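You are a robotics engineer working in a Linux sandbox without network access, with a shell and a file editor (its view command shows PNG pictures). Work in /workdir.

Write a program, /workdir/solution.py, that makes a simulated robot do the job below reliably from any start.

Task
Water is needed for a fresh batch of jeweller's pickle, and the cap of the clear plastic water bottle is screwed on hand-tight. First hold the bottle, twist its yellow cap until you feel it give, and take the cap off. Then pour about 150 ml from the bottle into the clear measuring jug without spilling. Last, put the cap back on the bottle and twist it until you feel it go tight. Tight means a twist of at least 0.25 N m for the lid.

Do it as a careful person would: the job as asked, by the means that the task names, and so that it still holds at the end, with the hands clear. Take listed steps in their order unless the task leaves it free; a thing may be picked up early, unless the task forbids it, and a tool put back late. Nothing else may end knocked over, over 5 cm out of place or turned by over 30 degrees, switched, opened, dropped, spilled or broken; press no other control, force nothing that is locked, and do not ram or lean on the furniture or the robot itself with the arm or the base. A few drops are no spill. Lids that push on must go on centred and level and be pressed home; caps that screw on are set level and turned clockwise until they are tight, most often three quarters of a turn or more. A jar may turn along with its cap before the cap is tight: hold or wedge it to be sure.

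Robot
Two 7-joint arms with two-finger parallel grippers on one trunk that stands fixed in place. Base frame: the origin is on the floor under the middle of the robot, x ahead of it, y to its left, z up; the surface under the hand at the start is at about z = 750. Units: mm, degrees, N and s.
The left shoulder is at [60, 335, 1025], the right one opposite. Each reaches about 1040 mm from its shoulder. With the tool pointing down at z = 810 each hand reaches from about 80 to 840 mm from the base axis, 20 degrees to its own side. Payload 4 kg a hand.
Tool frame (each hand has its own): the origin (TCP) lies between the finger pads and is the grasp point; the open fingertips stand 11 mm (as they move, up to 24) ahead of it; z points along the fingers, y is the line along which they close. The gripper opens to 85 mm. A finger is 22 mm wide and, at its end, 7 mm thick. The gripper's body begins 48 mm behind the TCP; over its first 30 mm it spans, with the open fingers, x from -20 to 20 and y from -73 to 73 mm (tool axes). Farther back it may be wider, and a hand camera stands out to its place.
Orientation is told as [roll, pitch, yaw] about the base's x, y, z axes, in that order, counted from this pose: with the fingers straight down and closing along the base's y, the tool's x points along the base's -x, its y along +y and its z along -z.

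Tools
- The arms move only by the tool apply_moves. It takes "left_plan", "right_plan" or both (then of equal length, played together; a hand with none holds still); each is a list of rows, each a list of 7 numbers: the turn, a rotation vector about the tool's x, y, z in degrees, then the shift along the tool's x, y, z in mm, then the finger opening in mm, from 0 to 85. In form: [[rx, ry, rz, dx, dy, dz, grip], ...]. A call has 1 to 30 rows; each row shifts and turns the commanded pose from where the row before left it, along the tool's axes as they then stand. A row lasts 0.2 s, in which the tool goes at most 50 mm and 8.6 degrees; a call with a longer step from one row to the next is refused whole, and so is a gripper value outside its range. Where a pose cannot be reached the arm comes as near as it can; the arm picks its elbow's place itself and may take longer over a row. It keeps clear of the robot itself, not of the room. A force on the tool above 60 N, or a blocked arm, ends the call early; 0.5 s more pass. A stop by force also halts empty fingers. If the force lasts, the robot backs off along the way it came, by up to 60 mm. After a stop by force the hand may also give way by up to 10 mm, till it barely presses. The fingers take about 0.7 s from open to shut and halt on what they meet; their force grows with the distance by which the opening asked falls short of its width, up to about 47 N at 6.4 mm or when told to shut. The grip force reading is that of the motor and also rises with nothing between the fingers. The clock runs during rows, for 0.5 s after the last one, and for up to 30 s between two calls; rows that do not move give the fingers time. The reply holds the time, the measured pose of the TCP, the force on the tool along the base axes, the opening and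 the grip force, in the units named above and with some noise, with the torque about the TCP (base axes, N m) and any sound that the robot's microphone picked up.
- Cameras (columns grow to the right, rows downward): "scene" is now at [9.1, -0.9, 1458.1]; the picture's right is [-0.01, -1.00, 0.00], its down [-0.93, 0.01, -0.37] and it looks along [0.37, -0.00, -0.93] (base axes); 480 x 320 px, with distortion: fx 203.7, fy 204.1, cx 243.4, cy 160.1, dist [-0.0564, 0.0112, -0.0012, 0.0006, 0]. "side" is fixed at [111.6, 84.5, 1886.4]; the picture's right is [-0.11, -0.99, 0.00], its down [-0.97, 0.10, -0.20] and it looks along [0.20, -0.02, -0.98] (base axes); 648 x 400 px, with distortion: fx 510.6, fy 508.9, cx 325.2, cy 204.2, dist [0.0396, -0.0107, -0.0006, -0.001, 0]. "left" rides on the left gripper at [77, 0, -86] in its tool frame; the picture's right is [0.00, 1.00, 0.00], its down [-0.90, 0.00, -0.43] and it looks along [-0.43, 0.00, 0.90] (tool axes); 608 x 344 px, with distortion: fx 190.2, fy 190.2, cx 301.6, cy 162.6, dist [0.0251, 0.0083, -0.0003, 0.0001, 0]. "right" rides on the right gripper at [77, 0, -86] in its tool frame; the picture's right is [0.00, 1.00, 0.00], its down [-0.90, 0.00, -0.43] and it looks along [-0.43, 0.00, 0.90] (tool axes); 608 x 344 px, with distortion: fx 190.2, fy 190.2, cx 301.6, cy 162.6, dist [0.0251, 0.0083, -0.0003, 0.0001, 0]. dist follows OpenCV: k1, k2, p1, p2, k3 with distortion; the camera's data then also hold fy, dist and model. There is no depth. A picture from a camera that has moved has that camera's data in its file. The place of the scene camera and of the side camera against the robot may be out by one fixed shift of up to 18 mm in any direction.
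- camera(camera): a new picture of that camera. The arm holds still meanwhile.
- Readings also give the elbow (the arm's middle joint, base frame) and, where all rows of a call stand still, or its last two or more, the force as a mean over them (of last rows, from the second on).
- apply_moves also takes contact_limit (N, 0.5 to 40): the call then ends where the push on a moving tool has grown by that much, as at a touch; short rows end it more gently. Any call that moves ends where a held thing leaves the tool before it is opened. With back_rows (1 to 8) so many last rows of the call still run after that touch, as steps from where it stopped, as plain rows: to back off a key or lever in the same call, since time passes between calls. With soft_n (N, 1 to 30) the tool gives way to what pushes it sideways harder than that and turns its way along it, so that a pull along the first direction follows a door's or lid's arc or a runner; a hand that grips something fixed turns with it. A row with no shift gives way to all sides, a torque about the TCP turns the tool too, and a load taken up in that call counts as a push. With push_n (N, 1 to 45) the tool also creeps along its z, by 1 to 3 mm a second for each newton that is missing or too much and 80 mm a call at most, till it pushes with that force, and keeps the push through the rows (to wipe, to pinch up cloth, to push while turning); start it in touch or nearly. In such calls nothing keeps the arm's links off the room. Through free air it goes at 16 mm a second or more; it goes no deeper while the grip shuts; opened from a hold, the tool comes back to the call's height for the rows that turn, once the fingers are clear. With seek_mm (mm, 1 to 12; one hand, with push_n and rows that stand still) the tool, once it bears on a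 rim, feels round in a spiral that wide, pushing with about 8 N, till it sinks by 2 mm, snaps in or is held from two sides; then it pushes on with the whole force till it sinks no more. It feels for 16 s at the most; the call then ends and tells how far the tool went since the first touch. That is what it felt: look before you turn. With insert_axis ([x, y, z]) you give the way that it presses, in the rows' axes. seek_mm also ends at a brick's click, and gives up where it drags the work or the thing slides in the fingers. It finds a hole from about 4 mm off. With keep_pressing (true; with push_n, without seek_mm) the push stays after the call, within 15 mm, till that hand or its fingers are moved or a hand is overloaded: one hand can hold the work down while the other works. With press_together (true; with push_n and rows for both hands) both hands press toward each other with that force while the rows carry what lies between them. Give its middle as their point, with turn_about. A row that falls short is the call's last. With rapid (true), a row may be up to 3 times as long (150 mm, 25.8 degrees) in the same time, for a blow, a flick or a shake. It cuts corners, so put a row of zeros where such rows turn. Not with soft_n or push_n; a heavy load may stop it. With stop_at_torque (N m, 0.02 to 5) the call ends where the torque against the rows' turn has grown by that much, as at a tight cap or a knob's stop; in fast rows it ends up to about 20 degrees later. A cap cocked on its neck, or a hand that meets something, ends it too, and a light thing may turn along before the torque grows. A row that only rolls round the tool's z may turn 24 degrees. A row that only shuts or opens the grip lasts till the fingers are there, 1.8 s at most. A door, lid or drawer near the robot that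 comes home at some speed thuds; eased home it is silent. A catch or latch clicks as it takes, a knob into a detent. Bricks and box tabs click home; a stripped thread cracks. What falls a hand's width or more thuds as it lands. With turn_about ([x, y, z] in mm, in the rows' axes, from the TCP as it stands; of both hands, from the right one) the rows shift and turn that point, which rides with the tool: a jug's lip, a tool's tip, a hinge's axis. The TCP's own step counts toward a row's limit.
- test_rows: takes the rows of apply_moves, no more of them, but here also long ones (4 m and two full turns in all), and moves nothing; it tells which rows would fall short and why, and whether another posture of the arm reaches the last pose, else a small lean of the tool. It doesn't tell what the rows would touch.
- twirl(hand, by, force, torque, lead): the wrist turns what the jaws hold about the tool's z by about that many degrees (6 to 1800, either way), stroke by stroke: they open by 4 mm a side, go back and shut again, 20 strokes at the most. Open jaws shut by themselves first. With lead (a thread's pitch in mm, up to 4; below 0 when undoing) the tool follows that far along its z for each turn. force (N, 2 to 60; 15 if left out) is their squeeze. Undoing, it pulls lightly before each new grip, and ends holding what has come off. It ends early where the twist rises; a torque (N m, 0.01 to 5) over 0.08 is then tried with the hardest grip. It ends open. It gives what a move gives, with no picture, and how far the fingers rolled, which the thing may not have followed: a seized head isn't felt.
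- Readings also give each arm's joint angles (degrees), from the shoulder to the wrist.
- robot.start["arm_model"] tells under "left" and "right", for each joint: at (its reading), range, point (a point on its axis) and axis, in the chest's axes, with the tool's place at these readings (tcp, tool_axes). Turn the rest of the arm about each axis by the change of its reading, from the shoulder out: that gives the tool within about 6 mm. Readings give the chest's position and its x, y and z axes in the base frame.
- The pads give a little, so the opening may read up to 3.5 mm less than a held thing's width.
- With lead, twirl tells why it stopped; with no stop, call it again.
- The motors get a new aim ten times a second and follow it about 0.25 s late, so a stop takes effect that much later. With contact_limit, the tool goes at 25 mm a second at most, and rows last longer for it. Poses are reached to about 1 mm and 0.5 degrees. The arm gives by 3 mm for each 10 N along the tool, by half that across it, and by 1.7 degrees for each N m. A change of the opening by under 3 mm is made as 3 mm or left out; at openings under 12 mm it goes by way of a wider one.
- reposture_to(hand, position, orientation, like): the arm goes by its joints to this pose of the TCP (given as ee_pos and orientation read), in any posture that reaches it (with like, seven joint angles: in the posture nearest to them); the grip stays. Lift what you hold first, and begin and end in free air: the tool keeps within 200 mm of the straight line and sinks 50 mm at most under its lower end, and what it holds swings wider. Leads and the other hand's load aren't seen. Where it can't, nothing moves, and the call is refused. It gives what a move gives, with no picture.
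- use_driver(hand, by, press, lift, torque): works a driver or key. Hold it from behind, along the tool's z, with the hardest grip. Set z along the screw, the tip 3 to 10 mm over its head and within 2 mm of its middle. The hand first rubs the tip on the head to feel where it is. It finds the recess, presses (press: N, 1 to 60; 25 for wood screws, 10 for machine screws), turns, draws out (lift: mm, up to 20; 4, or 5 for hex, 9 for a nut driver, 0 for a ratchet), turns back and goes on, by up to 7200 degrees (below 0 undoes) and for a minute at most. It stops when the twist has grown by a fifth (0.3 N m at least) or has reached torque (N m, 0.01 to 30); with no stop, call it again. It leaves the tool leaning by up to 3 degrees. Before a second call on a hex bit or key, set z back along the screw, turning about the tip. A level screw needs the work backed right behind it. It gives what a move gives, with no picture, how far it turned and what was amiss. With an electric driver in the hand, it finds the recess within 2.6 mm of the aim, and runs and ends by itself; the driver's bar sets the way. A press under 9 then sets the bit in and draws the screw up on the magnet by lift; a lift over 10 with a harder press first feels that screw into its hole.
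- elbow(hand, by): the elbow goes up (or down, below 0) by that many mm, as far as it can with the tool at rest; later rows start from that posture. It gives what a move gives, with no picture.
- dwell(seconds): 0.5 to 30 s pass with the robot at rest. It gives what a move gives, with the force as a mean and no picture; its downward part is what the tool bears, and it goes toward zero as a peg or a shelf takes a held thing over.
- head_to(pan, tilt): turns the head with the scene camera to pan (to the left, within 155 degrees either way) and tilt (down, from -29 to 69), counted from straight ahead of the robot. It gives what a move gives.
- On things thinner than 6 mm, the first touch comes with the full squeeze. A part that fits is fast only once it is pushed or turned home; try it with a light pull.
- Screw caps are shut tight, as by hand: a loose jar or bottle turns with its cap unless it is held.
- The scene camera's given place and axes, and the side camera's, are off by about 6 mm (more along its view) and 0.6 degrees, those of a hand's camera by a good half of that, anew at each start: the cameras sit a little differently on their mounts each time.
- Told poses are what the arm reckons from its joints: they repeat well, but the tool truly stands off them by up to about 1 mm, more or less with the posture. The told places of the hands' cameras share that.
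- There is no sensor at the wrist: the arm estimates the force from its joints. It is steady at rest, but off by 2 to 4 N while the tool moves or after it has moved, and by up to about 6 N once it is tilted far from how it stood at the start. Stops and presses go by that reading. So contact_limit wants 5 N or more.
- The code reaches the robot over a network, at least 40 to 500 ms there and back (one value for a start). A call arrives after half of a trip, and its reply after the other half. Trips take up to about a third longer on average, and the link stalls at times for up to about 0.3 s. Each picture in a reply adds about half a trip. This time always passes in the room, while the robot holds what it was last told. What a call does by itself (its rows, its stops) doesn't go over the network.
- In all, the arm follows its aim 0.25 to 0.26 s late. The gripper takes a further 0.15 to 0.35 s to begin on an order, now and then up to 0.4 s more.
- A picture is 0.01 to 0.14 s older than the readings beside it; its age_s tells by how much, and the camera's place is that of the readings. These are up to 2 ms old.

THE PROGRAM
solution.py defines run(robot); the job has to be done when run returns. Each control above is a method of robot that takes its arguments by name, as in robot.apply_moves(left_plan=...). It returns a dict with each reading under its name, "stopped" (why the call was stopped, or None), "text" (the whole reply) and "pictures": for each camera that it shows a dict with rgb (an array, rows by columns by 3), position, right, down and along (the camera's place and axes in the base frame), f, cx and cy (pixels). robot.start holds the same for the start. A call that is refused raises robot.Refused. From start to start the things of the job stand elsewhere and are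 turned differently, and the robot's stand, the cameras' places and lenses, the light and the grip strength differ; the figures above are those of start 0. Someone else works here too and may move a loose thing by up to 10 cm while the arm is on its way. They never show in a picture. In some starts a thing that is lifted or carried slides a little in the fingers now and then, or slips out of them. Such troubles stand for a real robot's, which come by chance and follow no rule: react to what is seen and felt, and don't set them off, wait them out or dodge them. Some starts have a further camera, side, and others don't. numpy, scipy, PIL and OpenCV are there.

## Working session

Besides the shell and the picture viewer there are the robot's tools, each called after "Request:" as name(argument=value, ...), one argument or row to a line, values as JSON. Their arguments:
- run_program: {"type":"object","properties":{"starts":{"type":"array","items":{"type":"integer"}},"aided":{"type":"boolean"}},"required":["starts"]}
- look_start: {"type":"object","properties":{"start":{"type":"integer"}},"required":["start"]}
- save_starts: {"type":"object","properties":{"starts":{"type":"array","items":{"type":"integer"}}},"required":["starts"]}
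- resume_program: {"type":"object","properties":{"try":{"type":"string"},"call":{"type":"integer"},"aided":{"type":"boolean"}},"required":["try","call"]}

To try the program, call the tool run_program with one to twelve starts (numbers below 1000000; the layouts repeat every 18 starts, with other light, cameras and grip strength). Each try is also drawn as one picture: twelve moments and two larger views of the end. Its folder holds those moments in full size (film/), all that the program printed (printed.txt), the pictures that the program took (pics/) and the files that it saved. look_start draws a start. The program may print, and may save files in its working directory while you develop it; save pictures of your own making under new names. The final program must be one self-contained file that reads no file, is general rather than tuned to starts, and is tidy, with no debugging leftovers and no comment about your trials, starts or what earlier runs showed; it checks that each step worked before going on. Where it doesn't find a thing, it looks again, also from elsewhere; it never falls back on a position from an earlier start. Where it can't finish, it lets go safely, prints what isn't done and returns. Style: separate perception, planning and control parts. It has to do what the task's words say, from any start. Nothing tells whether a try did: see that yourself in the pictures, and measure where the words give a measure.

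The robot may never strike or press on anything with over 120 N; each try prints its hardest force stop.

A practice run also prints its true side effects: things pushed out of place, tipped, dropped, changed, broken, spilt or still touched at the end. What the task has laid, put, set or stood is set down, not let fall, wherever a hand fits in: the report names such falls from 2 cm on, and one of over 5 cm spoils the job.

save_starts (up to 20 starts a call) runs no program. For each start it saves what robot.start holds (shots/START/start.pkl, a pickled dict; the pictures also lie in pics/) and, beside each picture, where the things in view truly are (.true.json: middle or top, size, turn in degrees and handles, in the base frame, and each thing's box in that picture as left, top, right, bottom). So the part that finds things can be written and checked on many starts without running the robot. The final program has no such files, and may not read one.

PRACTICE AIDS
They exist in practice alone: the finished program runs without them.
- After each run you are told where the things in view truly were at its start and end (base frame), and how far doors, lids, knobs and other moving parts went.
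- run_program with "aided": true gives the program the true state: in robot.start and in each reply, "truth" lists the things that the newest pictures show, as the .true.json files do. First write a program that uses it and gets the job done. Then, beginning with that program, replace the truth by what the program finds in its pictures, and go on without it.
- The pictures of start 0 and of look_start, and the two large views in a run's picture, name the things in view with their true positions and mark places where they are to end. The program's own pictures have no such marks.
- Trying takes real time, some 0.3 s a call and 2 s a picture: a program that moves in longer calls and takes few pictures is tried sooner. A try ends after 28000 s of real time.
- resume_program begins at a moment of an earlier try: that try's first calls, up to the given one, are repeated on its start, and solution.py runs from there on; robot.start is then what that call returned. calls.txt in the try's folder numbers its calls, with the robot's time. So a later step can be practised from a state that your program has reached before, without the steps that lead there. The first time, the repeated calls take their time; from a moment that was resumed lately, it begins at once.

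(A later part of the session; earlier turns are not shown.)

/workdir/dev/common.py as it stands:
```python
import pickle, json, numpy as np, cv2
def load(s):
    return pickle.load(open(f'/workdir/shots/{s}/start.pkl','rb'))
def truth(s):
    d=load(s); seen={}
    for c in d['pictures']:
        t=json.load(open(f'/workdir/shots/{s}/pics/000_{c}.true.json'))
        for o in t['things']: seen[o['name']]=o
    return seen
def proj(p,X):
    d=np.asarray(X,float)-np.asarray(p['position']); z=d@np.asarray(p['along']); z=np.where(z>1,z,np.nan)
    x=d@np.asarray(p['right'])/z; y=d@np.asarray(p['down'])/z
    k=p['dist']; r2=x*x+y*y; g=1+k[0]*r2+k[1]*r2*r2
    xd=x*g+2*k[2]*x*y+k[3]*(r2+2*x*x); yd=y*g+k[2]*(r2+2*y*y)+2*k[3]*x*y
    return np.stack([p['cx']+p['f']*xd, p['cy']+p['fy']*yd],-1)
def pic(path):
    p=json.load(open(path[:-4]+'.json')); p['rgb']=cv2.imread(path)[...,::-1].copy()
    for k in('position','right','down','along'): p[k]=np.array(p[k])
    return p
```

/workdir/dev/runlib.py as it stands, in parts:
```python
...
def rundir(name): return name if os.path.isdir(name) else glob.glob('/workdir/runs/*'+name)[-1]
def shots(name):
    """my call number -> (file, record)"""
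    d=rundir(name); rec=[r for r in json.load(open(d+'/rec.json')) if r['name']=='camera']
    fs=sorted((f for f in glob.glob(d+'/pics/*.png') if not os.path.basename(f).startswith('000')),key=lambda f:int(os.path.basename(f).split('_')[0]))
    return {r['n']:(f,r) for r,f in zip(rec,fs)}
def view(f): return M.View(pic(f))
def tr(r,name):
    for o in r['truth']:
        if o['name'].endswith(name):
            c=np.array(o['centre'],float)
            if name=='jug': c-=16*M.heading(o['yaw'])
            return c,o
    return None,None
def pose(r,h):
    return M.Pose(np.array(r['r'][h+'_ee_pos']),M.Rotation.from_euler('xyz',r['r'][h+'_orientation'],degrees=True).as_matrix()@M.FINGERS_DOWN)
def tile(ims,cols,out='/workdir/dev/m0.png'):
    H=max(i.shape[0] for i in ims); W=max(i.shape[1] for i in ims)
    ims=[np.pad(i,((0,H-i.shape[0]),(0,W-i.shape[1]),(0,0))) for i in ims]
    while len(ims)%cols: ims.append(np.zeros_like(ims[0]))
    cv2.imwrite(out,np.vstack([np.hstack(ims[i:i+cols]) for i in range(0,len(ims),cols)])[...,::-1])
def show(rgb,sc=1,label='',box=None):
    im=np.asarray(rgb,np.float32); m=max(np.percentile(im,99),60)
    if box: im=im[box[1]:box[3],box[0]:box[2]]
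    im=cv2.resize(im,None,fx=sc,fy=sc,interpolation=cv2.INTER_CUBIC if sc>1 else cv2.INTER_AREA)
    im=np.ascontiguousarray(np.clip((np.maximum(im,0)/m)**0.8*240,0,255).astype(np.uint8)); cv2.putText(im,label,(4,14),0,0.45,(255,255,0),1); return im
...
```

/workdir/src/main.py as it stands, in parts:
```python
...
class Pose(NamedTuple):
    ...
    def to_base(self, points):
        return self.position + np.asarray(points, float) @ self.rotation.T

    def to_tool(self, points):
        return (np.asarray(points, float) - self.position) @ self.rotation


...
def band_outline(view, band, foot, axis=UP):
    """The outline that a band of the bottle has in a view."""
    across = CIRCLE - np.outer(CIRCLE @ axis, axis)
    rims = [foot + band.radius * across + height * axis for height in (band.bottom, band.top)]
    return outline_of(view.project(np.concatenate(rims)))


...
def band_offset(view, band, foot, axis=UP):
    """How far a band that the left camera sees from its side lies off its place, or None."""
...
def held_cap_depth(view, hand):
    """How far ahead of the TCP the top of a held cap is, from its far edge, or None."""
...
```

```bash
cd /workdir; sed -n '/poured 154/,$p' runs/013_start4/log.txt | cut -c1-200 | head -24; echo; sed -n '/poured 156/,$p' runs/013_start9/log.txt | cut -c1-200; echo; sed -n '/poured 159/,$p' runs/013_start10/log.txt | cut -c1-200; echo; sed -n '/poured 154/,$p' runs/013_start11/log.txt | cut -c1-200
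```

```text
      # poured 154.1 corr 2.08
111 R repos  t=235 p 217.5 191.5 1049.4 o 0 -0.1 -41.7 F 1.2 0.6 0.3 M 0.01 -0.2 -0.12 w 31.2 q 73 33 -0 60 0 87 65 | M -0.05 w 57.8
112 cam right bottle 216 182 857 y-30 t1 jug 251 -42 822 y99 t0 lid 217 192 1030 y8 t0
113 R apply4  t=237 p 217.6 190.9 997.2 o 0 -0.1 -41.8 F -0.5 0.2 0 M -0.1 -0.4 0.17 w 31.2 q 74 34 1 68 -1 78 66 | M -0.08 w 57.8
114 R apply20 contact=6 t=240 p 217.8 191.5 988.8 o 0 -0.1 -41.8 F 0.4 0.6 2.5 M -0.11 -0.17 0.16 w 31.2 q 74 35 1 69 -0 77 66 | M -0.02 w 57.8
      >> stopped in row 13 (right hand): the force on the tool changed by as much as was asked; the commanded pose now lies on the row's line, as far along as the tool got
115 R apply4 push_n=5 t=241 p 217.7 191 989 o 0.1 0 -41.8 F 0.3 0.6 5.4 M 0.03 -0.07 -0.02 w 31.2 q 74 34 1 69 -0 76 66 | M 0.12 w 57.8
      # set on -3.58 3.42
116 R apply4 push_n=8 seek_mm=5 t=258 p 218 196.8 988.8 o 0.1 0.2 -41.7 F -2 0.2 9.2 M -0.06 0.02 -0.1 w 31.2 q 73 35 -1 68 0 77 65 | M 0.21 w 57.8
      # sought 3.22 [0.4 5.6 5.7]
117 R apply7  t=260 p 220.8 195.7 1045 o -0.2 -0.1 -41.6 F 0.2 -0.5 0.4 M -0.03 -0.31 -0.13 w 31.2 q 72 34 -1 59 1 87 65 | M 0.22 w 57.8
118 R apply1  t=261 p 217.8 197 1049.9 o 0.2 0.2 -41.6 F 0.5 1.4 1.3 M -0.07 -0.19 -0.17 w 31.2 q 72 34 -1 59 1 87 65 | M 0.18 w 57.8
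119 cam right bottle 216 182 857 y-30 t0 jug 251 -42 822 y99 t0 lid 217 197 1031 y8 t1
120 R apply4  t=263 p 218.6 191.1 996.4 o 0.2 0.3 -41.6 F -0.5 -0.7 0.6 M -0.01 -0.37 -0.05 w 31.2 q 72 34 -2 68 1 77 65 | M 0.19 w 57.8
121 R apply21 contact=6 t=266 p 218.2 192.1 988.7 o 0.2 0.2 -41.6 F -0.4 0.2 -0.2 M -0.02 -0.36 0.01 w 31.2 q 72 35 -2 69 1 76 65 | M 0.07 w 57.8
      >> stopped in row 15 (right hand): the force on the tool changed by as much as was asked; the commanded pose now lies on the row's line, as far along as the tool got
122 R apply4 push_n=5 t=268 p 218.1 191.6 988.6 o 0.3 0.3 -41.6 F -1.5 0.4 5.7 M -0.06 -0.5 -0.07 w 31.2 q 72 34 -2 69 1 76 65 | M 0.11 w 57.8
      # set on -3.01 3.59
123 R apply4 push_n=8 seek_mm=5 t=284 p 212.4 194.3 988.6 o 0.3 -0.1 -41.8 F 0.4 -3.6 8.7 M -0.29 -0.4 0 w 31.2 q 72 35 -4 69 2 76 63 | M 0.14 w 57.8
      # sought 3.59 [-5.2 3.1 6.1]
124 R apply7  t=286 p 211.9 194.8 1045.7 o 0.3 0 -41.7 F 0.5 0.6 -0.2 M -0.21 -0.03 -0.16 w 31.2 q 72 34 -4 60 2 86 63 | M 0.07 w 57.8
125 R apply1  t=287 p 212.2 194.7 1050.4 o 0.3 0.1 -41.7 F -0.9 -0.4 0.1 M -0.05 -0.44 -0.21 w 31.2 q 72 33 -4 60 2 87 63 | M 0.1 w 57.8
126 cam right bottle 216 182 857 y-30 t0 jug 251 -42 822 y99 t0 lid 212 195 1031 y8 t0
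127 R apply4  t=289 p 217.7 191 995.5 o 0.3 0.1 -41.7 F -0.4 0.7 -0.2 M -0.08 -0.4 0.13 w 31.2 q 70 34 -5 68 3 77 63 | M 0.09 w 57.8

      # poured 156.9 corr 1.63
125 R repos  t=268 p 342.4 -505.3 1086 o 0.3 -0.8 -162.4 F 2.2 2.7 -0.1 M -0.3 0.18 -0.09 w 0 q -24 3 8 96 0 81 50 | M -0.04 w 58
      >> stopped (right hand): the held thing left the tool; the commanded pose is now the measured one
126 R apply21  t=273 p 360.1 206 1048.2 o -0.4 -0.3 -54 F -0.4 0.4 2 M -0.17 -0.09 -0.05 w 0 q 52 50 -33 35 25 100 56 | M 0.12 w 58
127 R apply1  t=273 p 356.4 209 1050.1 o 0.6 0 -53.5 F -0.6 0.8 -0.9 M -0.26 -0.12 0 w 0 q 52 49 -34 36 25 99 56 | M 0.11 w 58
128 cam right bottle 358 200 857 y30 t1 jug 248 -349 822 y20 t0
129 R apply1  t=275 p 356.6 208.9 1050.2 o 0.6 0 -53.5 F -0.6 0.9 -0.8 M -0.28 -0.11 0 w 49.6 q 52 49 -34 36 25 99 56 | M 0.1 w 58
130 R repos  t=280 p 279.8 -535.1 1080.4 o 0 0.2 179.8 F -0.8 -0.1 0.6 M -0.03 -0.07 -0.14 w 49.6 q -33 -2 10 102 0 80 43 | M 0.15 w 58
131 L apply1  t=281 p 355.9 208.3 864 o 1.3 75.1 106.6 F -2.6 -0.1 -1.5 M -0.12 -0.12 0.15 w 85.1 q -44 59 -8 137 109 -63 12 | M -0.11 w 49.6
132 L apply18  t=285 p 328.2 315.3 1130.2 o 1.1 74.8 106 F -2.3 -0.6 -2.4 M -0.26 -0.15 0.2 w 85.1 q -55 15 -0 119 130 -105 -35 | M -0.12 w 49.6

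      # poured 159.7 corr 1.89
112 R repos  t=277 p 279.4 188.6 1049.5 o 0.1 0 -48 F -0.4 -1.9 0.6 M 0.36 -0.18 0.11 w 30.7 q 67 36 0 55 0 89 65 | M -0.23 w 58.5
113 cam right bottle 279 181 857 y-110 t0 jug 273 -408 822 y-18 t0 lid 279 189 1045 y-98 t0
114 R apply5  t=279 p 279.7 188.7 987 o 0.2 0 -48 F 0.8 -1.2 7.9 M 0.2 0.08 0.16 w 30.7 q 67 37 -1 64 0 78 65 | M -0.19 w 58.5
115 R apply1  t=281 p 279.9 189.3 986.7 o -0.2 0 -48.4 F -0.7 -2 14.8 M 0.01 0.17 0.06 w 30.7 q 66 38 -1 64 0 79 64 | M -0.15 w 58.5
116 R apply1  t=282 p 279.8 188.8 986.7 o -0.1 0.2 -48.4 F 1.4 -1.2 1.3 M 0.23 0.06 0.04 w 49.6 q 66 37 -1 64 0 78 65 | M -0.15 w 58.5
117 R apply2  t=284 p 280.9 188.4 1046 o -0.2 -0.1 -48.4 F 2.4 -0.3 -0.2 M 0.11 0.41 0.07 w 49.6 q 66 36 -1 55 1 89 64 | M -0.14 w 58.5
118 R apply1  t=285 p 279.9 188.7 1050.2 o -0.2 0 -48.3 F 2 -0.3 1.7 M 0.18 0.35 -0.1 w 49.6 q 66 36 -1 54 1 90 64 | M -0.16 w 58.5
119 R repos  t=291 p 279.5 -595.2 1079.9 o -0.2 0.2 179.9 F 2.7 1.1 2.3 M 0.12 0.42 0.06 w 49.6 q -46 5 5 95 -1 80 51 | M 0.0 w 58.5
120 L apply1  t=292 p 279.7 190.3 863.5 o 0.1 75.2 85 F 0.2 -1.6 2.3 M 0.55 0.34 -0.01 w 84.7 q -37 58 -6 134 127 -64 6 | M 0.07 w 49.6
121 L apply18  t=297 p 290.8 299.8 1130 o 0 74.9 84.9 F -0.7 -1.1 -0.6 M 0.04 0.4 -0.07 w 84.7 q -46 19 0 113 139 -113 -30 | M 0.07 w 49.6

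      # poured 154.1 corr 1.91
121 R repos  t=262 p 409.9 125.6 1050 o -0.1 0.2 -63.6 F 0 -1.8 -0.9 M 0.5 0.02 0 w 30.8 q 51 38 -3 51 2 91 63 | M 0.24 w 58.4
122 cam right bottle 413 120 857 y30 t0 jug 367 -294 822 y151 t0 lid 410 126 1051 y65 t0
123 R apply5  t=264 p 410.2 125.5 985.3 o -0.1 0.1 -63.7 F -0.2 -1.6 -0.2 M 0.48 0.03 0.04 w 30.8 q 51 39 -3 61 2 80 63 | M 0.26 w 58.4
124 R apply20 contact=6 t=268 p 410.4 125.8 968.6 o 0 0.2 -63.7 F -1 -1.8 3.9 M 0.42 0.19 -0.02 w 30.8 q 51 40 -2 63 1 77 63 | M 0.24 w 58.4
125 R apply4 push_n=5 t=270 p 410.4 126 968.6 o 0 0.2 -63.7 F -1.2 -2.2 5.5 M 0.41 0.19 -0.02 w 30.8 q 52 40 -2 63 1 77 63 | M 0.26 w 58.4
      # set on 8.17 -5.23
126 R apply1  t=272 p 410.5 125.9 968.6 o -0.1 0.1 -63.7 F -0.9 0.1 -0.6 M 0.29 0.17 -0.01 w 44.4 q 51 40 -2 63 1 77 63 | M 0.26 w 58.4
127 R apply1  t=273 p 410.3 125.4 974.5 o -0.2 0.1 -63.7 F -0.9 -1.6 -1.2 M 0.5 -0.03 0.07 w 44.4 q 51 40 -2 62 1 78 63 | M 0.25 w 58.4
128 R apply1  t=275 p 410.7 125.4 975.3 o -0.2 0.1 -63.7 F -0.7 -2.8 1.4 M 0.52 0.17 -0.06 w 21.3 q 51 40 -2 62 1 78 64 | M 0.38 w 50.8
129 R apply1  t=276 p 410.1 125.8 974.7 o -0.2 0.1 -63.7 F -0.3 -1.8 0.1 M 0.48 -0.05 -0.01 w 49.7 q 51 40 -2 62 1 78 63 | M 0.18 w 51.4
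130 R apply3  t=278 p 410.1 125.6 1046.8 o -0.2 0.1 -63.7 F 0.9 -1.5 -1.9 M 0.36 0.21 0.08 w 49.7 q 51 38 -2 51 1 90 63 | M 0.19 w 51.4
131 R repos  t=282 p 364.6 -480 1079.9 o 0.1 0.2 -179.8 F -0.7 -0.6 0.9 M 0.28 -0.14 -0.07 w 49.7 q -21 4 6 96 -0 80 27 | M 0.13 w 51.4
132 L apply1  t=283 p 410.6 125 864.2 o 0.4 75.1 105.5 F 0.1 -2.1 0.5 M 0.11 0.14 0.13 w 85 q -26 59 -11 135 89 -65 13 | M -0.07 w 49.7
133 L apply18  t=288 p 382.3 231 1130.2 o -0.1 74.9 104.7 F 0.1 -1.9 -0.9 M -0.08 0.11 0.11 w 85 q -43 13 -6 123 117 -93 -41 | M -0.06 w 49.7
```

```bash
cd /workdir; cat dev/runlib.py | head -60; cat dev/t8.py | head -50; ls runs/013_start4 runs/013_start4/pics | head -70 | tr '\n' ' '
```

```text
import sys,glob,json,os,numpy as np,cv2
sys.path.insert(0,'/workdir/src')
from common import pic
import main as M
def rundir(name): return name if os.path.isdir(name) else glob.glob('/workdir/runs/*'+name)[-1]
def shots(name):
    """my call number -> (file, record)"""
    d=rundir(name); rec=[r for r in json.load(open(d+'/rec.json')) if r['name']=='camera']
    fs=sorted((f for f in glob.glob(d+'/pics/*.png') if not os.path.basename(f).startswith('000')),key=lambda f:int(os.path.basename(f).split('_')[0]))
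    return {r['n']:(f,r) for r,f in zip(rec,fs)}
def view(f): return M.View(pic(f))
def tr(r,name):
    for o in r['truth']:
        if o['name'].endswith(name):
            c=np.array(o['centre'],float)
            if name=='jug': c-=16*M.heading(o['yaw'])
            return c,o
    return None,None
def pose(r,h):
    return M.Pose(np.array(r['r'][h+'_ee_pos']),M.Rotation.from_euler('xyz',r['r'][h+'_orientation'],degrees=True).as_matrix()@M.FINGERS_DOWN)
def tile(ims,cols,out='/workdir/dev/m0.png'):
    H=max(i.shape[0] for i in ims); W=max(i.shape[1] for i in ims)
    ims=[np.pad(i,((0,H-i.shape[0]),(0,W-i.shape[1]),(0,0))) for i in ims]
    while len(ims)%cols: ims.append(np.zeros_like(ims[0]))
    cv2.imwrite(out,np.vstack([np.hstack(ims[i:i+cols]) for i in range(0,len(ims),cols)])[...,::-1])
def show(rgb,sc=1,label='',box=None):
    im=np.asarray(rgb,np.float32); m=max(np.percentile(im,99),60)
    if box: im=im[box[1]:box[3],box[0]:box[2]]
    im=cv2.resize(im,None,fx=sc,fy=sc,interpolation=cv2.INTER_CUBIC if sc>1 else cv2.INTER_AREA)
    im=np.ascontiguousarray(np.clip((np.maximum(im,0)/m)**0.8*240,0,255).astype(np.uint8)); cv2.putText(im,label,(4,14),0,0.45,(255,255,0),1); return im
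if __name__=='__main__':
    # runlib.py cols scale run:n,n,n ...
    cols,sc=int(sys.argv[1]),float(sys.argv[2]); ims=[]
    for a in sys.argv[3:]:
        name,ns=a.split(':'); S=shots(name)
        for n in ns.split(','): ims.append(show(pic(S[int(n)][0])['rgb'],sc,name+':'+n))
    tile(ims,cols)
from lev import *
import time
for s,n in ((8,27),(9,24),(17,24)):
    f,r=shots(f'011_start{s}')[n]; v=view(f); t=time.time(); b=max(v.yellow_blobs,key=lambda b:b.area); p,z=M.place_from_above(v,b,M.CAP); print(s,z.round(2),(p-tr(r,'lid')[0][:2]).round(1),M.band_offset(v,M.CAP,M.point(tr(r,'lid')[0],750)).round(1),round(time.time()-t,2))
for d in sorted(glob.glob('/workdir/runs/009*')+glob.glob('/workdir/runs/01[01]*')):
    try: LS=level_shots(d)
    except Exception: continue
    if not LS: continue
    o=''; O=[]
    for k,v,f,r in LS:
        off=M.band_offset(v,M.RING,f); O.append(off@pose(r,'left').rotation); o+=' %.1f/%.1f'%(M.water_level(v,f+off)[0],M.water_level(v,f+pose(r,'left').rotation@O[0])[0])
    print(d[-11:],o,'|',O[0].round(1),' '.join('%+.1f%+.1f%+.1f'%tuple(x-O[0]) for x in O[1:]))
runs/013_start4: calls.txt film film.png log.txt pics printed.txt rec.json solution.py  runs/013_start4/pics: 000_left.json 000_left.png 000_right.json 000_right.png 000_scene.json 000_scene.png 000_side.json 000_side.png 002_scene.json 002_scene.png 005_right.json 005_right.png 007_right.json 007_right.png 008_scene.json 008_scene.png 011_left.json 011_left.png 014_left.json 014_left.png 023_left.json 023_left.png 025_left.json 025_left.png 028_left.json 028_left.png 033_right.json 033_right.png 036_right.json 036_right.png 056_right.json 056_right.png 061_left.json 061_left.png 062_right.json 062_right.png 067_left.json 067_left.png 071_left.json 071_left.png 072_right.json 072_right.png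 074_right.json 074_right.png 085_left.json 085_left.png 091_left.json 091_left.png 095_left.json 095_left.png 100_left.json 100_left.png 101_right.json 101_right.png 105_left.json 105_left.png 109_left.json 109_left.png 111_right.json 
```

```bash
cd /workdir; sed -n '/# tilt 87.0/,/poured 104/p' runs/013_start4/log.txt | cut -c1-170
```

```text
      # tilt 87.0 0.345 87.3
63 L apply7  t=143 p 349.8 -92.6 969.3 o -85.8 14.4 -9.3 F -1.5 1.1 0 M 0.52 0.17 0.21 w 59.3 q -1 54 -28 122 87 -64 69 | M 0.01 w 31.2
64 L apply19  t=147 p 271.8 -56.4 1039.4 o -1.6 74.9 63.4 F -0.5 1.5 -0.7 M 0.33 -0.06 0.12 w 59.3 q -0 32 -26 121 108 -67 -33 | M 0.09 w 31.2
65 L apply5  t=149 p 271.9 -56.4 1039.5 o -1.9 74.9 63.1 F -0.1 1.4 -0.8 M 0.35 -0.05 0.09 w 59.3 q -0 32 -26 121 108 -67 -33 | M 0.09 w 31.2
66 cam left bottle 272 -56 1028 y-31 t1 jug 251 -42 822 y99 t0 lid 280 -235 1061 y-130 t0
      # level 81.5 0.0607 224.8 [-4.5 1.3 -1.3]
67 L apply24  t=154 p 216.4 185.9 1040.2 o -0.1 74.9 75.1 F -0.4 1.7 -0.6 M 0.32 0.08 0.16 w 59.3 q -39 23 -9 136 139 -88 -17 | M 0.13 w 31.2
68 L apply8  t=157 p 215.4 186 894 o 0 75 75.1 F -1.6 1.6 1 M 0.6 -0.08 0.14 w 58.9 q -37 53 -7 138 136 -63 3 | M 0.06 w 31.2
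69 L apply15 contact=8 t=160 p 216.1 185.9 868.9 o -0.1 74.9 75.1 F -1.1 1.9 -0.2 M 0.43 0.06 0 w 58.9 q -37 58 -7 137 135 -60 6 | M 0.05 w 31.2
      >> stopped in row 15 (left hand): the force on the tool changed by as much as was asked; the commanded pose now lies on the row's line, as far along as the tool got
70 L apply5  t=162 p 216 185.8 869.2 o -0.1 74.9 75 F -1.1 1.9 -0.3 M 0.41 0.07 -0.01 w 58.9 q -37 58 -7 137 135 -60 6 | M 0.05 w 31.2
71 cam left bottle 216 188 857 y-25 t1 jug 251 -42 822 y99 t0 lid 280 -235 1061 y-130 t0
      # level 85.0 0.0563 234.7 [-5.8 0.1 -4.1]
72 L apply1  t=163 p 216 185.8 869.2 o -0.1 74.9 75 F -1.2 2 2.1 M 0.34 -0.11 -0.05 w 85.1 q -37 58 -7 137 135 -60 6 | M 0.05 w 31.2
73 L apply2 contact=10 t=164 p 216 184.1 863.7 o 0 75 74.7 F -0.9 2.5 1.8 M 0.39 0.09 0.23 w 85.1 q -37 58 -7 137 135 -60 6 | M 0.01 w 31.2
74 L apply5  t=166 p 216 184.1 863.7 o 0 74.9 74.6 F -0.8 2.5 1.9 M 0.4 0.09 0.23 w 85.1 q -37 58 -7 137 135 -60 6 | M 0.0 w 31.2
75 cam left bottle 215 185 856 y-25 t0 jug 251 -42 822 y99 t0 lid 280 -235 1061 y-130 t0
      # level 85.0 0.0658 234.7 [0.2 0.1 -4.8]
76 L apply2 contact=10 t=167 p 217 189 863.8 o -0.1 74.9 74.6 F -0.5 2.3 2.2 M 0.49 -0.14 0.27 w 85.1 q -37 58 -7 136 136 -60 6 | M 0.01 w 31.2
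77 L apply1  t=169 p 217 189.2 864.1 o -0.2 75 74.5 F -0.7 2.4 1.9 M 0.35 -0.15 0.25 w 58.9 q -37 58 -6 136 136 -61 6 | M 0.01 w 31.2
78 L apply5  t=170 p 217 189.2 864.1 o -0.2 75 74.5 F -0.7 2.6 2 M 0.36 -0.15 0.27 w 58.9 q -37 58 -6 136 136 -61 6 | M 0.01 w 31.2
79 cam left bottle 215 185 857 y-25 t0 jug 251 -42 822 y99 t0 lid 280 -235 1061 y-130 t0
      # level 79.0 0.068 217.7 [0.0 0.0 0.0]
      # poured 104.6 corr 2.29
```

```bash
cd /workdir/dev; cat > t9.py <<'E'
from runlib import *
M.note=lambda *a:None
import re
ims=[]
for s in (4,9,10,11):
    name=f'013_start{s}'; S=shots(name); L=open(rundir(name)+'/log.txt').read().split('\n')
    ns=[int(L[i-1].split()[0]) for i,l in enumerate(L) if '# level' in l]
    for n in ns:
        f,r=S[n]; v=view(f); P=pose(r,'left'); foot=P.to_base(M.FOOT_IN_TOOL)
        off=M.band_offset(v,M.RING,foot); c,o=tr(r,'bottle')
        w=M.band_outline(v,M.RING,foot).width
        b=[b for b in v.yellow_blobs if .6*w<b.width<1.5*w][0]
        print(s,n,'w',r['r']['left_width'],'off',(off@P.rotation).round(1),'true centre',P.to_tool(c).round(1),'t',o['tilt'],'blob',b.width.round(1),b.bottom.round(1),b.middle.round(1),'exp',w.round(1))
        if s==4: ims.append(show(v.rgb,2,f'{s}:{n}',(230,0,380,110)))
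tile(ims,5)
E
python3 t9.py
```

```text
4 47 w 59.7 off [-7.6  5.   1.4] true centre [-6.5  0.8  2.6] t 0 blob 101.8 106.4 [318.8  87.3] exp 111.3
4 52 w 59.7 off [-11.2   5.4   1.6] true centre [-10.1   0.7   3.2] t 0 blob 98.3 119.4 [320.3 100.3] exp 110.9
4 55 w 59.3 off [-12.4   4.5   0.2] true centre [-10.9   0.5   2.6] t 1 blob 99.3 125.4 [319.6 106.9] exp 110.5
4 66 w 59.3 off [-12.    6.4   0.1] true centre [-11.2   0.2   2.6] t 1 blob 99.3 125.4 [319.6 106.9] exp 110.0
4 71 w 58.9 off [-13.4   5.1  -2.6] true centre [-12.3   0.6   1.1] t 1 blob 103.8 132.9 [321.2 112.2] exp 111.3
4 75 w 85.1 off [-7.4  5.1 -3.4] true centre [-7.6  1.2  1.4] t 0 blob 110.8 109.4 [323.7  89.2] exp 111.1
4 79 w 58.9 off [-6.7  5.2  5.2] true centre [-5.7  0.8  6.3] t 0 blob 96.3 100.4 [319.5  83.1] exp 110.8
4 84 w 58.9 off [-6.5  5.3  5.3] true centre [-5.6  0.7  6.8] t 0 blob 96.3 100.9 [319.8  83.5] exp 110.7
4 87 w 58.1 off [-7.5  5.5  3.6] true centre [-6.6  1.4  5.4] t 0 blob 97.8 103.9 [319.4  85.6] exp 110.5
4 97 w 57.8 off [-11.3   4.6  -0.1] true centre [-9.2  0.3  5.9] t 2 blob 99.3 118.9 [319.2 100.5] exp 108.8
4 102 w 57.8 off [-16.9   4.8  -0.8] true centre [-14.5   1.    5.2] t 3 blob 98.3 145.9 [319.9 125.1] exp 111.7
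4 106 w 85.1 off [-6.1  4.3  2.9] true centre [-6.3 -0.1  8.4] t 0 blob 99.3 97.9 [318.5  81.4] exp 109.5
4 110 w 57.8 off [-5.6  3.6 10.7] true centre [-4.7  0.3 11.2] t 1 blob 87.8 92.9 [316.4  77. ] exp 108.2
9 57 w 58.3 off [0.2 1.2 4.1] true centre [-6.7  0.8  2. ] t 0 blob 102.8 72.9 [302.7  59.1] exp 110.2
9 62 w 58.0 off [-8.   0.9  5. ] true centre [-14.1   0.1   3.3] t 1 blob 95.3 106.4 [301.9  92.2] exp 111.0
9 66 w 58.0 off [-11.5   0.4   2.1] true centre [-17.   -0.5   4. ] t 2 blob 96.8 121.4 [304.  105.8] exp 110.8
9 77 w 58.0 off [-13.7   1.4   0.2] true centre [-16.5  -0.1   6.8] t 5 blob 98.3 132.4 [304.  114.3] exp 111.0
9 83 w 58.0 off [-12.7   0.7   6.2] true centre [-17.1   0.4   6.5] t 3 blob 91.3 122.4 [304.6 107.7] exp 112.3
9 87 w 85.1 off [1.7 1.1 4.8] true centre [-5.9 -0.6  7.3] t 0 blob 101.3 64.4 [301.1  52.4] exp 108.2
9 91 w 58.0 off [1.4 1.5 8.3] true centre [-5.4 -0.4  6.2] t 0 blob 95.3 65.4 [301.7  53.1] exp 108.0
9 96 w 58.0 off [1.5 1.1 9.1] true centre [-5.9 -0.3  6.6] t 0 blob 94.8 65.4 [301.7  53.3] exp 108.6
9 100 w 58.0 off [-1.1  0.6  8.2] true centre [-8.5 -0.6  6.8] t 0 blob 95.3 77.4 [303.3  64.1] exp 110.2
9 110 w 58.0 off [-9.5  1.9  4.7] true centre [-15.1   0.2   5.6] t 2 blob 93.3 110.4 [302.8  95.6] exp 109.2
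9 116 w 58.0 off [-14.7   3.3  -2.4] true centre [-17.1   0.3   1.7] t 5 blob 100.3 135.4 [305.4 118.8] exp 109.2
9 120 w 85.1 off [ 2.3 -1.3  7.8] true centre [-5.3 -1.8 10. ] t 0 blob 98.3 62.9 [295.8  51. ] exp 109.6
9 124 w 58.0 off [ 3.  -0.7 13.8] true centre [-4.6  0.1 10. ] t 1 blob 90.3 61.9 [301.7  50.5] exp 109.8
10 44 w 59.9 off [ 3.2 -2.2  8.5] true centre [-6.3  0.3  3.4] t 0 blob 97.8 59.4 [294.6  46.3] exp 109.6
10 49 w 59.9 off [ 3.  -2.1  9.6] true centre [-7.  -0.1  3. ] t 0 blob 97.3 59.4 [294.9  46.8] exp 111.3
10 53 w 59.9 off [ 3.4 -2.1  9.5] true centre [-7.3 -0.4  3.2] t 0 blob 97.3 58.9 [294.3  46.6] exp 110.7
10 64 w 58.5 off [ 0.4 -2.9  2.8] true centre [-8.4 -0.2  1. ] t 1 blob 104.8 71.4 [291.8  56.7] exp 109.6
10 70 w 58.5 off [-7.2 -2.2  1. ] true centre [-14.5  -0.4   1. ] t 3 blob 101.3 103.4 [293.9  86.4] exp 109.9
10 74 w 84.7 off [ 3.3 -1.   5.4] true centre [-7.   1.1  4.1] t 0 blob 103.3 58.9 [298.3  46.4] exp 110.1
10 78 w 58.5 off [ 4.1 -1.9 12. ] true centre [-5.6  0.   6.4] t 0 blob 93.3 55.9 [292.2  44. ] exp 109.4
10 83 w 58.5 off [ 3.9 -2.1 12.5] true centre [-5.9  0.3  7. ] t 0 blob 92.8 56.4 [292.3  44.4] exp 109.9
10 87 w 58.1 off [-0.2 -1.5 10.1] true centre [-9.6  0.2  7. ] t 1 blob 92.8 73.4 [292.8  60.3] exp 109.5
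10 97 w 58.5 off [-0.3 -1.4  9.3] true centre [-10.   -0.8   6.5] t 1 blob 92.8 73.4 [292.5  60.4] exp 108.2
10 103 w 58.5 off [-0.4 -0.8  9.2] true centre [-9.4  0.2  6.5] t 1 blob 93.3 73.4 [293.3  60. ] exp 108.8
10 107 w 85.1 off [ 4.  -2.   9.8] true centre [-6.2  0.7  8.8] t 0 blob 97.3 56.9 [295.8  45.1] exp 110.6
10 111 w 58.5 off [ 4.8 -2.5 16.8] true centre [-4.9 -0.3 11.1] t 0 blob 87.3 54.9 [293.2  43.9] exp 109.1
11 57 w 59.1 off [-3.9 -1.4  3.7] true centre [-8.  -0.4  2.6] t 0 blob 97.8 88.4 [298.   73.9] exp 107.6
11 62 w 59.1 off [-6.3 -0.9  5.1] true centre [-10.   -0.    3.2] t 0 blob 94.3 97.9 [298.7  83.4] exp 108.1
11 65 w 59.1 off [-5.9  0.3  5.7] true centre [-10.   -0.2   3.1] t 1 blob 94.8 97.4 [301.   81.2] exp 109.6
11 76 w 59.1 off [-5.9  1.1  5.1] true centre [-10.   -0.4   2.6] t 1 blob 94.8 97.4 [299.6  82.6] exp 108.3
11 81 w 59.1 off [-6.1 -1.1  4.7] true centre [-9.5  0.1  2.7] t 0 blob 95.3 96.9 [298.6  82.6] exp 108.5
11 85 w 85.0 off [-6.1 -1.6  1.3] true centre [-10.5   0.    2.8] t 0 blob 100.8 98.9 [297.4  84.4] exp 108.8
11 89 w 59.1 off [-2.7 -1.5  6.4] true centre [-5.8 -0.6  4.5] t 0 blob 95.8 82.9 [298.   68.8] exp 108.9
11 94 w 59.1 off [-2.7 -1.5  7.2] true centre [-5.7  0.4  5. ] t 0 blob 94.8 82.9 [298.3  69.1] exp 109.3
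11 97 w 58.4 off [-3.5 -0.9  4.7] true centre [-7.1  0.1  4.3] t 0 blob 97.8 86.9 [298.9  72.4] exp 109.2
11 107 w 58.1 off [-9.1  1.4  1.3] true centre [-11.5   0.6   1.2] t 1 blob 99.8 112.9 [300.7  95.2] exp 110.6
11 112 w 58.1 off [-8.5 -0.6  4.5] true centre [-12.9   0.5   1.1] t 2 blob 94.3 105.9 [299.1  91.5] exp 109.0
11 116 w 85.0 off [-4.2 -1.8 -4.9] true centre [-8.7 -0.6 -3. ] t 0 blob 114.3 95.4 [295.6  78.9] exp 109.0
11 120 w 58.4 off [-1.8 -1.4 10.4] true centre [-5.2 -0.3  7.6] t 0 blob 91.3 79.4 [297.6  66.6] exp 109.5
```

View /workdir/dev/m0.png

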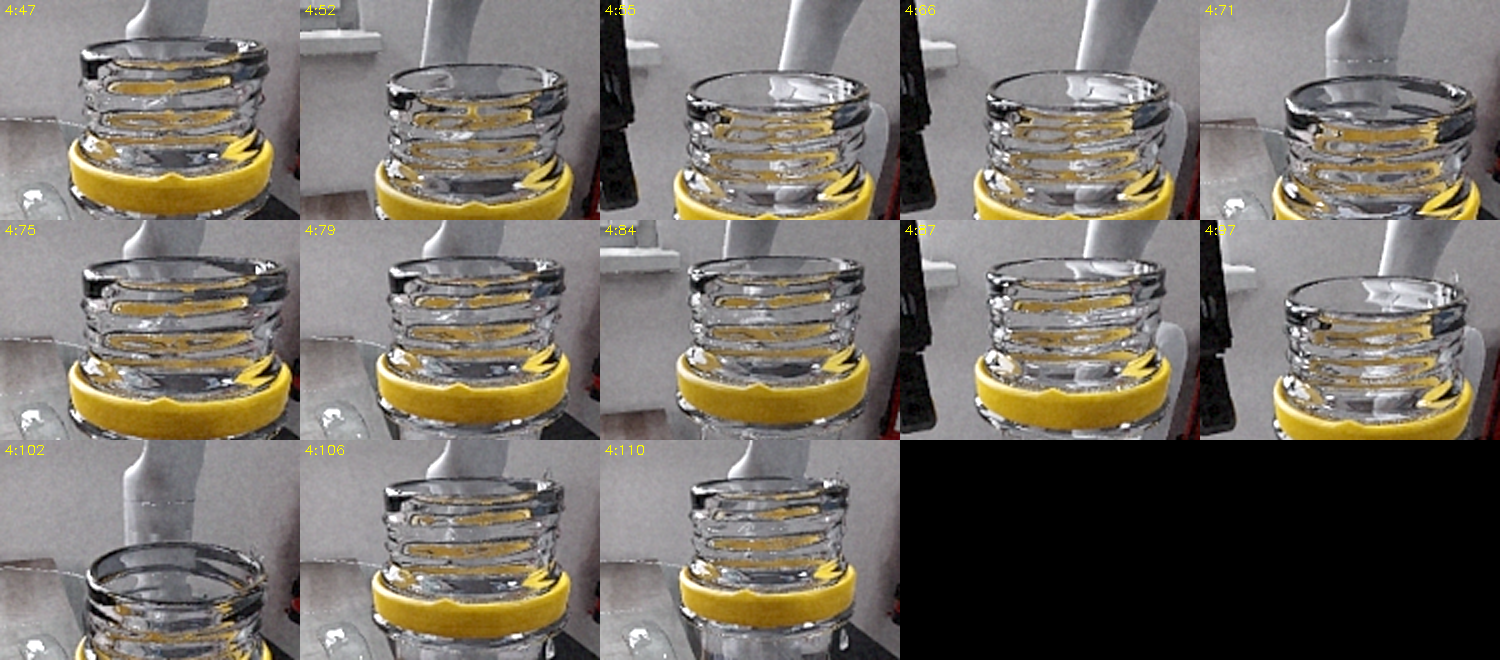

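```bash
cd /workdir/dev; cat > t10.py <<'E'
from runlib import *
M.note=lambda *a:None
ims=[]
for s in (4,10,11):
    name=f'013_start{s}'; S=shots(name)
    for n,(f,r) in S.items():
        if r['camera']=='right' and abs(r['r']['right_width']-31)<2:
            v=view(f); P=pose(r,'right'); c,o=tr(r,'lid')
            d=M.held_cap_depth(v,P)
            print(s,n,'z',P.position[2],'depth',None if d is None else round(d,1),'true',None if c is None else P.to_tool(c).round(1),None if c is None else o['tilt'],[(b.middle.round(),round(b.width),round(b.bottom)) for b in v.yellow_blobs])
            if s==11 and len(ims)<3 or (s==11 and n>120) or (s==10 and n>110) or (s==4 and n==112): ims.append(show(v.rgb,1.5,f'{s}:{n}',(150,60,450,300)))
tile(ims,3)
E
python3 t10.py
```

```text
4 43 z 995.5 depth 11.4 true [ 0.  -0.2 16.5] 0 [(array([297., 168.]), 22, 172), (array([301., 202.]), 41, 226), (array([541., 299.]), 9, 303)]
4 48 z 1079.5 depth 12.4 true [ 0.1  0.4 18.5] 0 [(array([301., 199.]), 44, 223)]
4 56 z 1079.5 depth 12.4 true [ 0.   0.4 18.5] 0 [(array([301., 199.]), 44, 223)]
4 58 z 1079.5 depth 12.4 true [ 1.   0.4 18.5] 0 [(array([ 93., 175.]), 55, 182), (array([300., 199.]), 44, 223)]
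4 80 z 1079.5 depth 12.4 true [ 0.1  0.4 18.5] 0 [(array([301., 199.]), 44, 223)]
4 89 z 1079.5 depth 12.5 true [ 0.1  0.4 18.5] 0 [(array([118., 160.]), 12, 162), (array([115., 168.]), 49, 175), (array([301., 199.]), 44, 223)]
4 112 z 1049.4 depth 15.0 true [ 0.7  0.  19.4] 0 [(array([600., 160.]), 16, 180), (array([301., 199.]), 40, 222), (array([501., 267.]), 7, 270)]
4 119 z 1049.9 depth 14.4 true [ 0.5 -0.6 18.9] 1 [(array([597., 163.]), 23, 183), (array([301., 199.]), 40, 222), (array([496., 268.]), 7, 271)]
4 126 z 1050.4 depth 14.4 true [ 0.3 -0.  19.4] 0 [(array([598., 162.]), 22, 182), (array([301., 199.]), 40, 222), (array([498., 268.]), 7, 271)]
10 40 z 995.3 depth 6.7 true [ 0.9 -0.1 16.3] 0 [(array([600., 144.]), 20, 168), (array([300., 168.]), 29, 172), (array([302., 205.]), 43, 229), (array([488., 290.]), 9, 294)]
10 45 z 1079.8 depth 3.0 true [ 1.   0.1 10.8] 0 [(array([302., 209.]), 48, 235)]
10 54 z 1079.7 depth 2.9 true [ 1.   0.  10.7] 0 [(array([302., 209.]), 48, 235)]
10 56 z 1079.7 depth 2.9 true [ 1.   0.  10.7] 0 [(array([ 21., 143.]), 36, 148), (array([ 67., 146.]), 26, 150), (array([302., 209.]), 48, 235)]
10 79 z 1079.8 depth 3.0 true [ 1.   0.1 10.8] 0 [(array([302., 209.]), 48, 235)]
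10 89 z 1079.7 depth 2.9 true [ 1.   0.  10.7] 0 [(array([ 62., 140.]), 30, 144), (array([ 98., 141.]), 21, 145), (array([302., 209.]), 48, 235)]
10 113 z 1049.5 depth -4.5 true [ 0.6 -0.   4.5] 0 [(array([570., 130.]), 61, 160), (array([302., 217.]), 46, 243), (array([457., 261.]), 6, 264)]
11 53 z 994.9 depth 8.3 true [ 0.1 -0.4 12.9] 0 [(array([301., 164.]), 25, 168), (array([302., 203.]), 45, 227), (array([306., 205.]), 25, 212)]
11 58 z 1080.2 depth -1.6 true [ 0.2 -0.1  5.2] 0 [(array([302., 212.]), 52, 240)]
11 66 z 1080.1 depth -1.6 true [ 0.1 -0.1  5.1] 0 [(array([302., 212.]), 52, 240)]
11 68 z 1080.1 depth -1.5 true [0.2 0.8 5.1] 0 [(array([ 28., 121.]), 36, 126), (array([ 73., 126.]), 26, 130), (array([302., 212.]), 53, 240)]
11 90 z 1080.2 depth -1.6 true [0.1 0.1 5.2] 0 [(array([302., 212.]), 52, 240)]
11 99 z 1080.2 depth -1.4 true [0.1 0.1 5.2] 0 [(array([ 53., 117.]), 30, 121), (array([ 90., 120.]), 20, 124), (array([302., 212.]), 52, 240)]
11 122 z 1050.0 depth 0.1 true [ 0.3  0.3 -1. ] 0 [(array([552., 146.]), 13, 151), (array([304., 213.]), 50, 237), (array([291., 242.]), 16, 245)]
```

View /workdir/dev/m0.png

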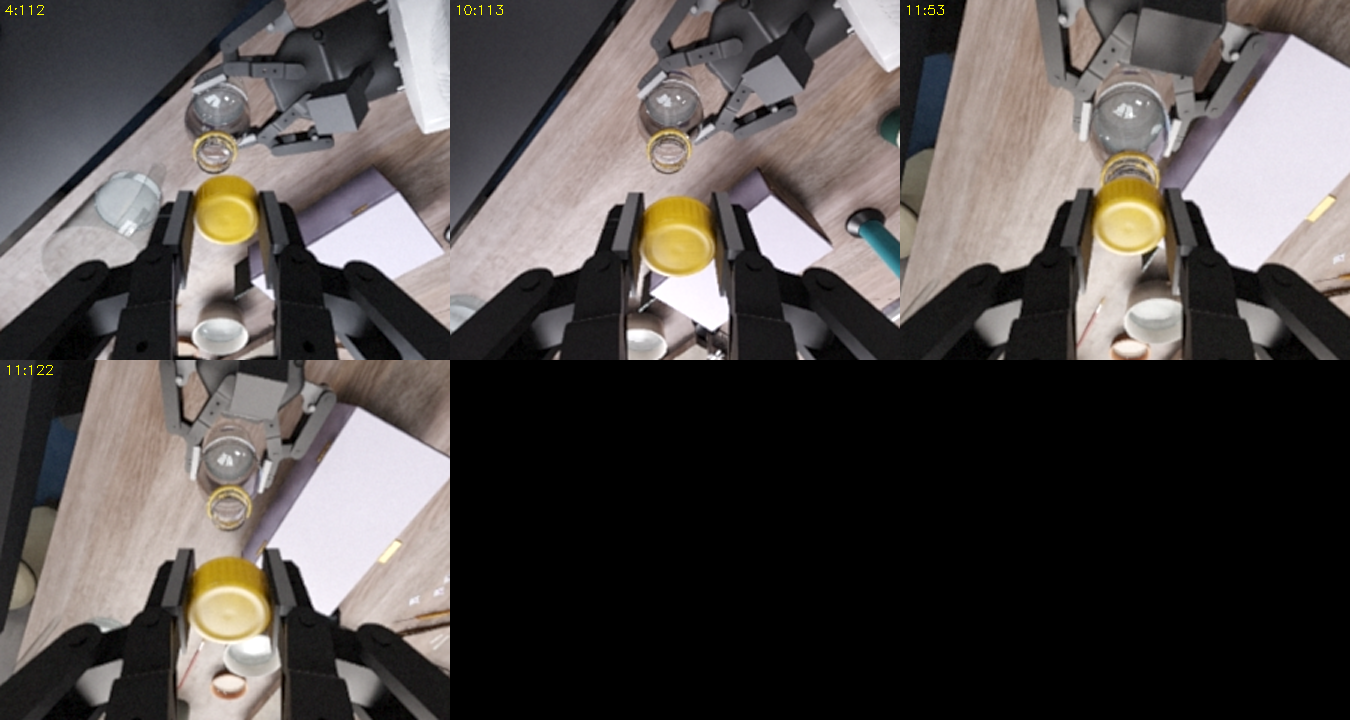

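```bash
cd /workdir/dev; cat > t11.py <<'E'
import glob,json,numpy as np
out=[]
for d in sorted(glob.glob('/workdir/runs/0*')):
    try: R=json.load(open(d+'/rec.json'))
    except Exception: continue
    L=[(r['r']['left_grip_force'],r['r']['left_width']) for r in R if 45<r['r']['left_width']<62 and r['r']['left_grip_force']>15]
    C=[(r['r']['right_grip_force'],r['r']['right_width']) for r in R if 29<r['r']['right_width']<33 and r['r']['right_grip_force']>15]
    if L: out.append((round(np.median([l[0] for l in L]),1),round(max(l[0] for l in L),1),min(l[1] for l in L),max(l[1] for l in L),round(np.median([c[0] for c in C]),1) if C else 0,d[-11:]))
for o in sorted(out): print(*o)
R=json.load(open('/workdir/runs/013_start4/rec.json')); print([ (k) for k in R[115]['r']])
R=json.load(open('/workdir/runs/013_start11/rec.json')); print([(r['n'],r['r']['left_grip_force'],r['r']['left_width'],r['r']['right_grip_force'],r['r']['right_width']) for r in R[124:131]])
E
python3 t11.py; grep -n seek /workdir/runs/013_start4/calls.txt | head -3 | cut -c1-300; for s in 8 22; do grep -E '#|>>' ../runs/013_start$s/log.txt | sed -n '/loosen/,$p' | cut -c1-100; done
```

```text
34.9 41.7 58.5 59.9 41.8 011_start10
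35.9 42.8 58.4 59.1 42.8 011_start11
36.9 37.7 60.0 60.0 37.7 013_start22
37.5 38.3 60.0 60.3 37.8 011_start22
38.6 39.5 60.0 60.0 39.8 /013_start8
38.7 41.8 58.4 59.6 41.8 /009_start1
39.0 39.8 58.5 58.5 39.8 010_start15
40.1 40.8 58.0 58.4 40.8 /009_start7
40.4 41.4 58.4 59.2 41.9 /009_start5
40.5 41.2 59.6 59.6 40.8 010_start14
40.8 41.5 58.8 58.8 41.7 /010_start6
40.8 41.7 58.1 59.9 41.8 013_start10
41.3 42.3 59.5 60.1 41.8 011_start19
41.3 43.1 50.8 59.1 42.8 013_start11
41.4 42.3 57.9 58.9 42.9 011_start42
42.2 42.9 58.8 59.2 42.7 /011_start3
42.4 43.3 58.0 58.8 42.8 /008_start3
43.6 44.6 58.1 58.3 44.7 011_start12
43.8 44.6 58.9 58.9 44.9 010_start13
46.0 46.6 58.0 58.3 46.7 /013_start9
46.1 46.8 57.9 57.9 46.7 /009_start0
46.6 47.9 57.8 59.7 48.8 /010_start4
47.0 48.0 57.8 59.7 48.8 /013_start4
47.2 48.3 59.6 59.6 48.7 011_start16
47.5 48.5 59.7 59.7 48.8 /009_start2
49.1 50.2 58.3 58.7 49.7 011_start33
['clock', 'left_ee_pos', 'left_orientation', 'left_contact_force', 'left_moment', 'left_width', 'left_grip_force', 'left_joint angles', 'left_elbow', 'right_ee_pos', 'right_orientation', 'right_contact_force', 'right_moment', 'right_width', 'right_grip_force', 'right_joint angles', 'right_elbow', 'left_mean force', 'right_mean force']
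[(125, 41.8, 58.4, 42.9, 30.8), (126, 41.9, 58.4, 0.0, 44.4), (127, 42.0, 58.4, 0.0, 44.4), (128, 38.1, 50.8, 42.8, 21.3), (129, 40.7, 51.4, 0.0, 49.7), (130, 40.7, 51.4, 0.0, 49.7), (131, 39.9, 51.4, 0.0, 49.7)]
      # loosen 25.0 -0.185
      # level 110.0 0.0587 305.4 [0.0 0.0 0.0]
      # jug check right 0.672 0.672
      # level 109.5 0.0651 303.9 [0.4 -0.6 1.5]
      # level 110.5 0.0576 306.8 [-0.1 -0.7 0.7]
      # jug check right 0.607 0.672
      # jug check right 0.575 0.672
      # tilt 87.8 0.13 87.9
      # level 73.0 0.0575 200.7 [0.6 0.6 2.0]
      # poured 104.6 corr 2.19
      # jug check right 0.624 0.672
      # jug check right 0.613 0.672
      # tilt 90.0 -0.131 90.1
      # level 55.5 0.0531 151.3 [0.3 1.1 0.9]
      # poured 154.1 corr 2.03
      # level 55.0 0.0573 149.9 [0.4 -0.5 1.1]
      >> stopped in row 20 (right hand): the force on the tool changed by as much as was asked; the 
      # set on 0.138 -2.56
      # twist 130.0 -0.065
      # twist 260.0 0.385
      # twist 263.0 0.435
      # twist 266.0 0.46
      # twist 269.0 0.445
      # twist 272.0 0.415
      # twist 275.0 1.07
      # loosen 25.0 -0.125
      # level 119.5 0.0517 332.2 [0.0 0.0 0.0]
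      # jug check right 0.821 0.829
      # level 120.0 0.0536 333.6 [-0.4 -0.2 -0.2]
      # level 119.5 0.052 332.2 [-0.3 0.5 -0.2]
      # jug check right 0.821 0.829
      # jug check right 0.759 0.829
      # tilt 86.5 0.208 86.5
      # level 84.0 0.0392 231.8 [0.0 1.5 0.4]
      # poured 100.4 corr 2.15
      # jug check right 0.725 0.829
      # jug check right 0.68 0.829
      # tilt 88.8 -0.0042 88.6
      # level 65.5 0.0411 179.5 [-0.1 1.0 -0.2]
      # poured 152.7 corr 1.89
      # level 66.0 0.0581 181.0 [0.1 -0.1 0.4]
      >> stopped in row 14 (right hand): the force on the tool changed by as much as was asked; the 
      # set on -0.229 -2.13
      # twist 130.0 0.08
      # twist 260.0 0.405
      # twist 263.0 0.425
      # twist 266.0 0.475
      # twist 269.0 0.58
      # twist 272.0 0.575
      # twist 275.0 1.03
```

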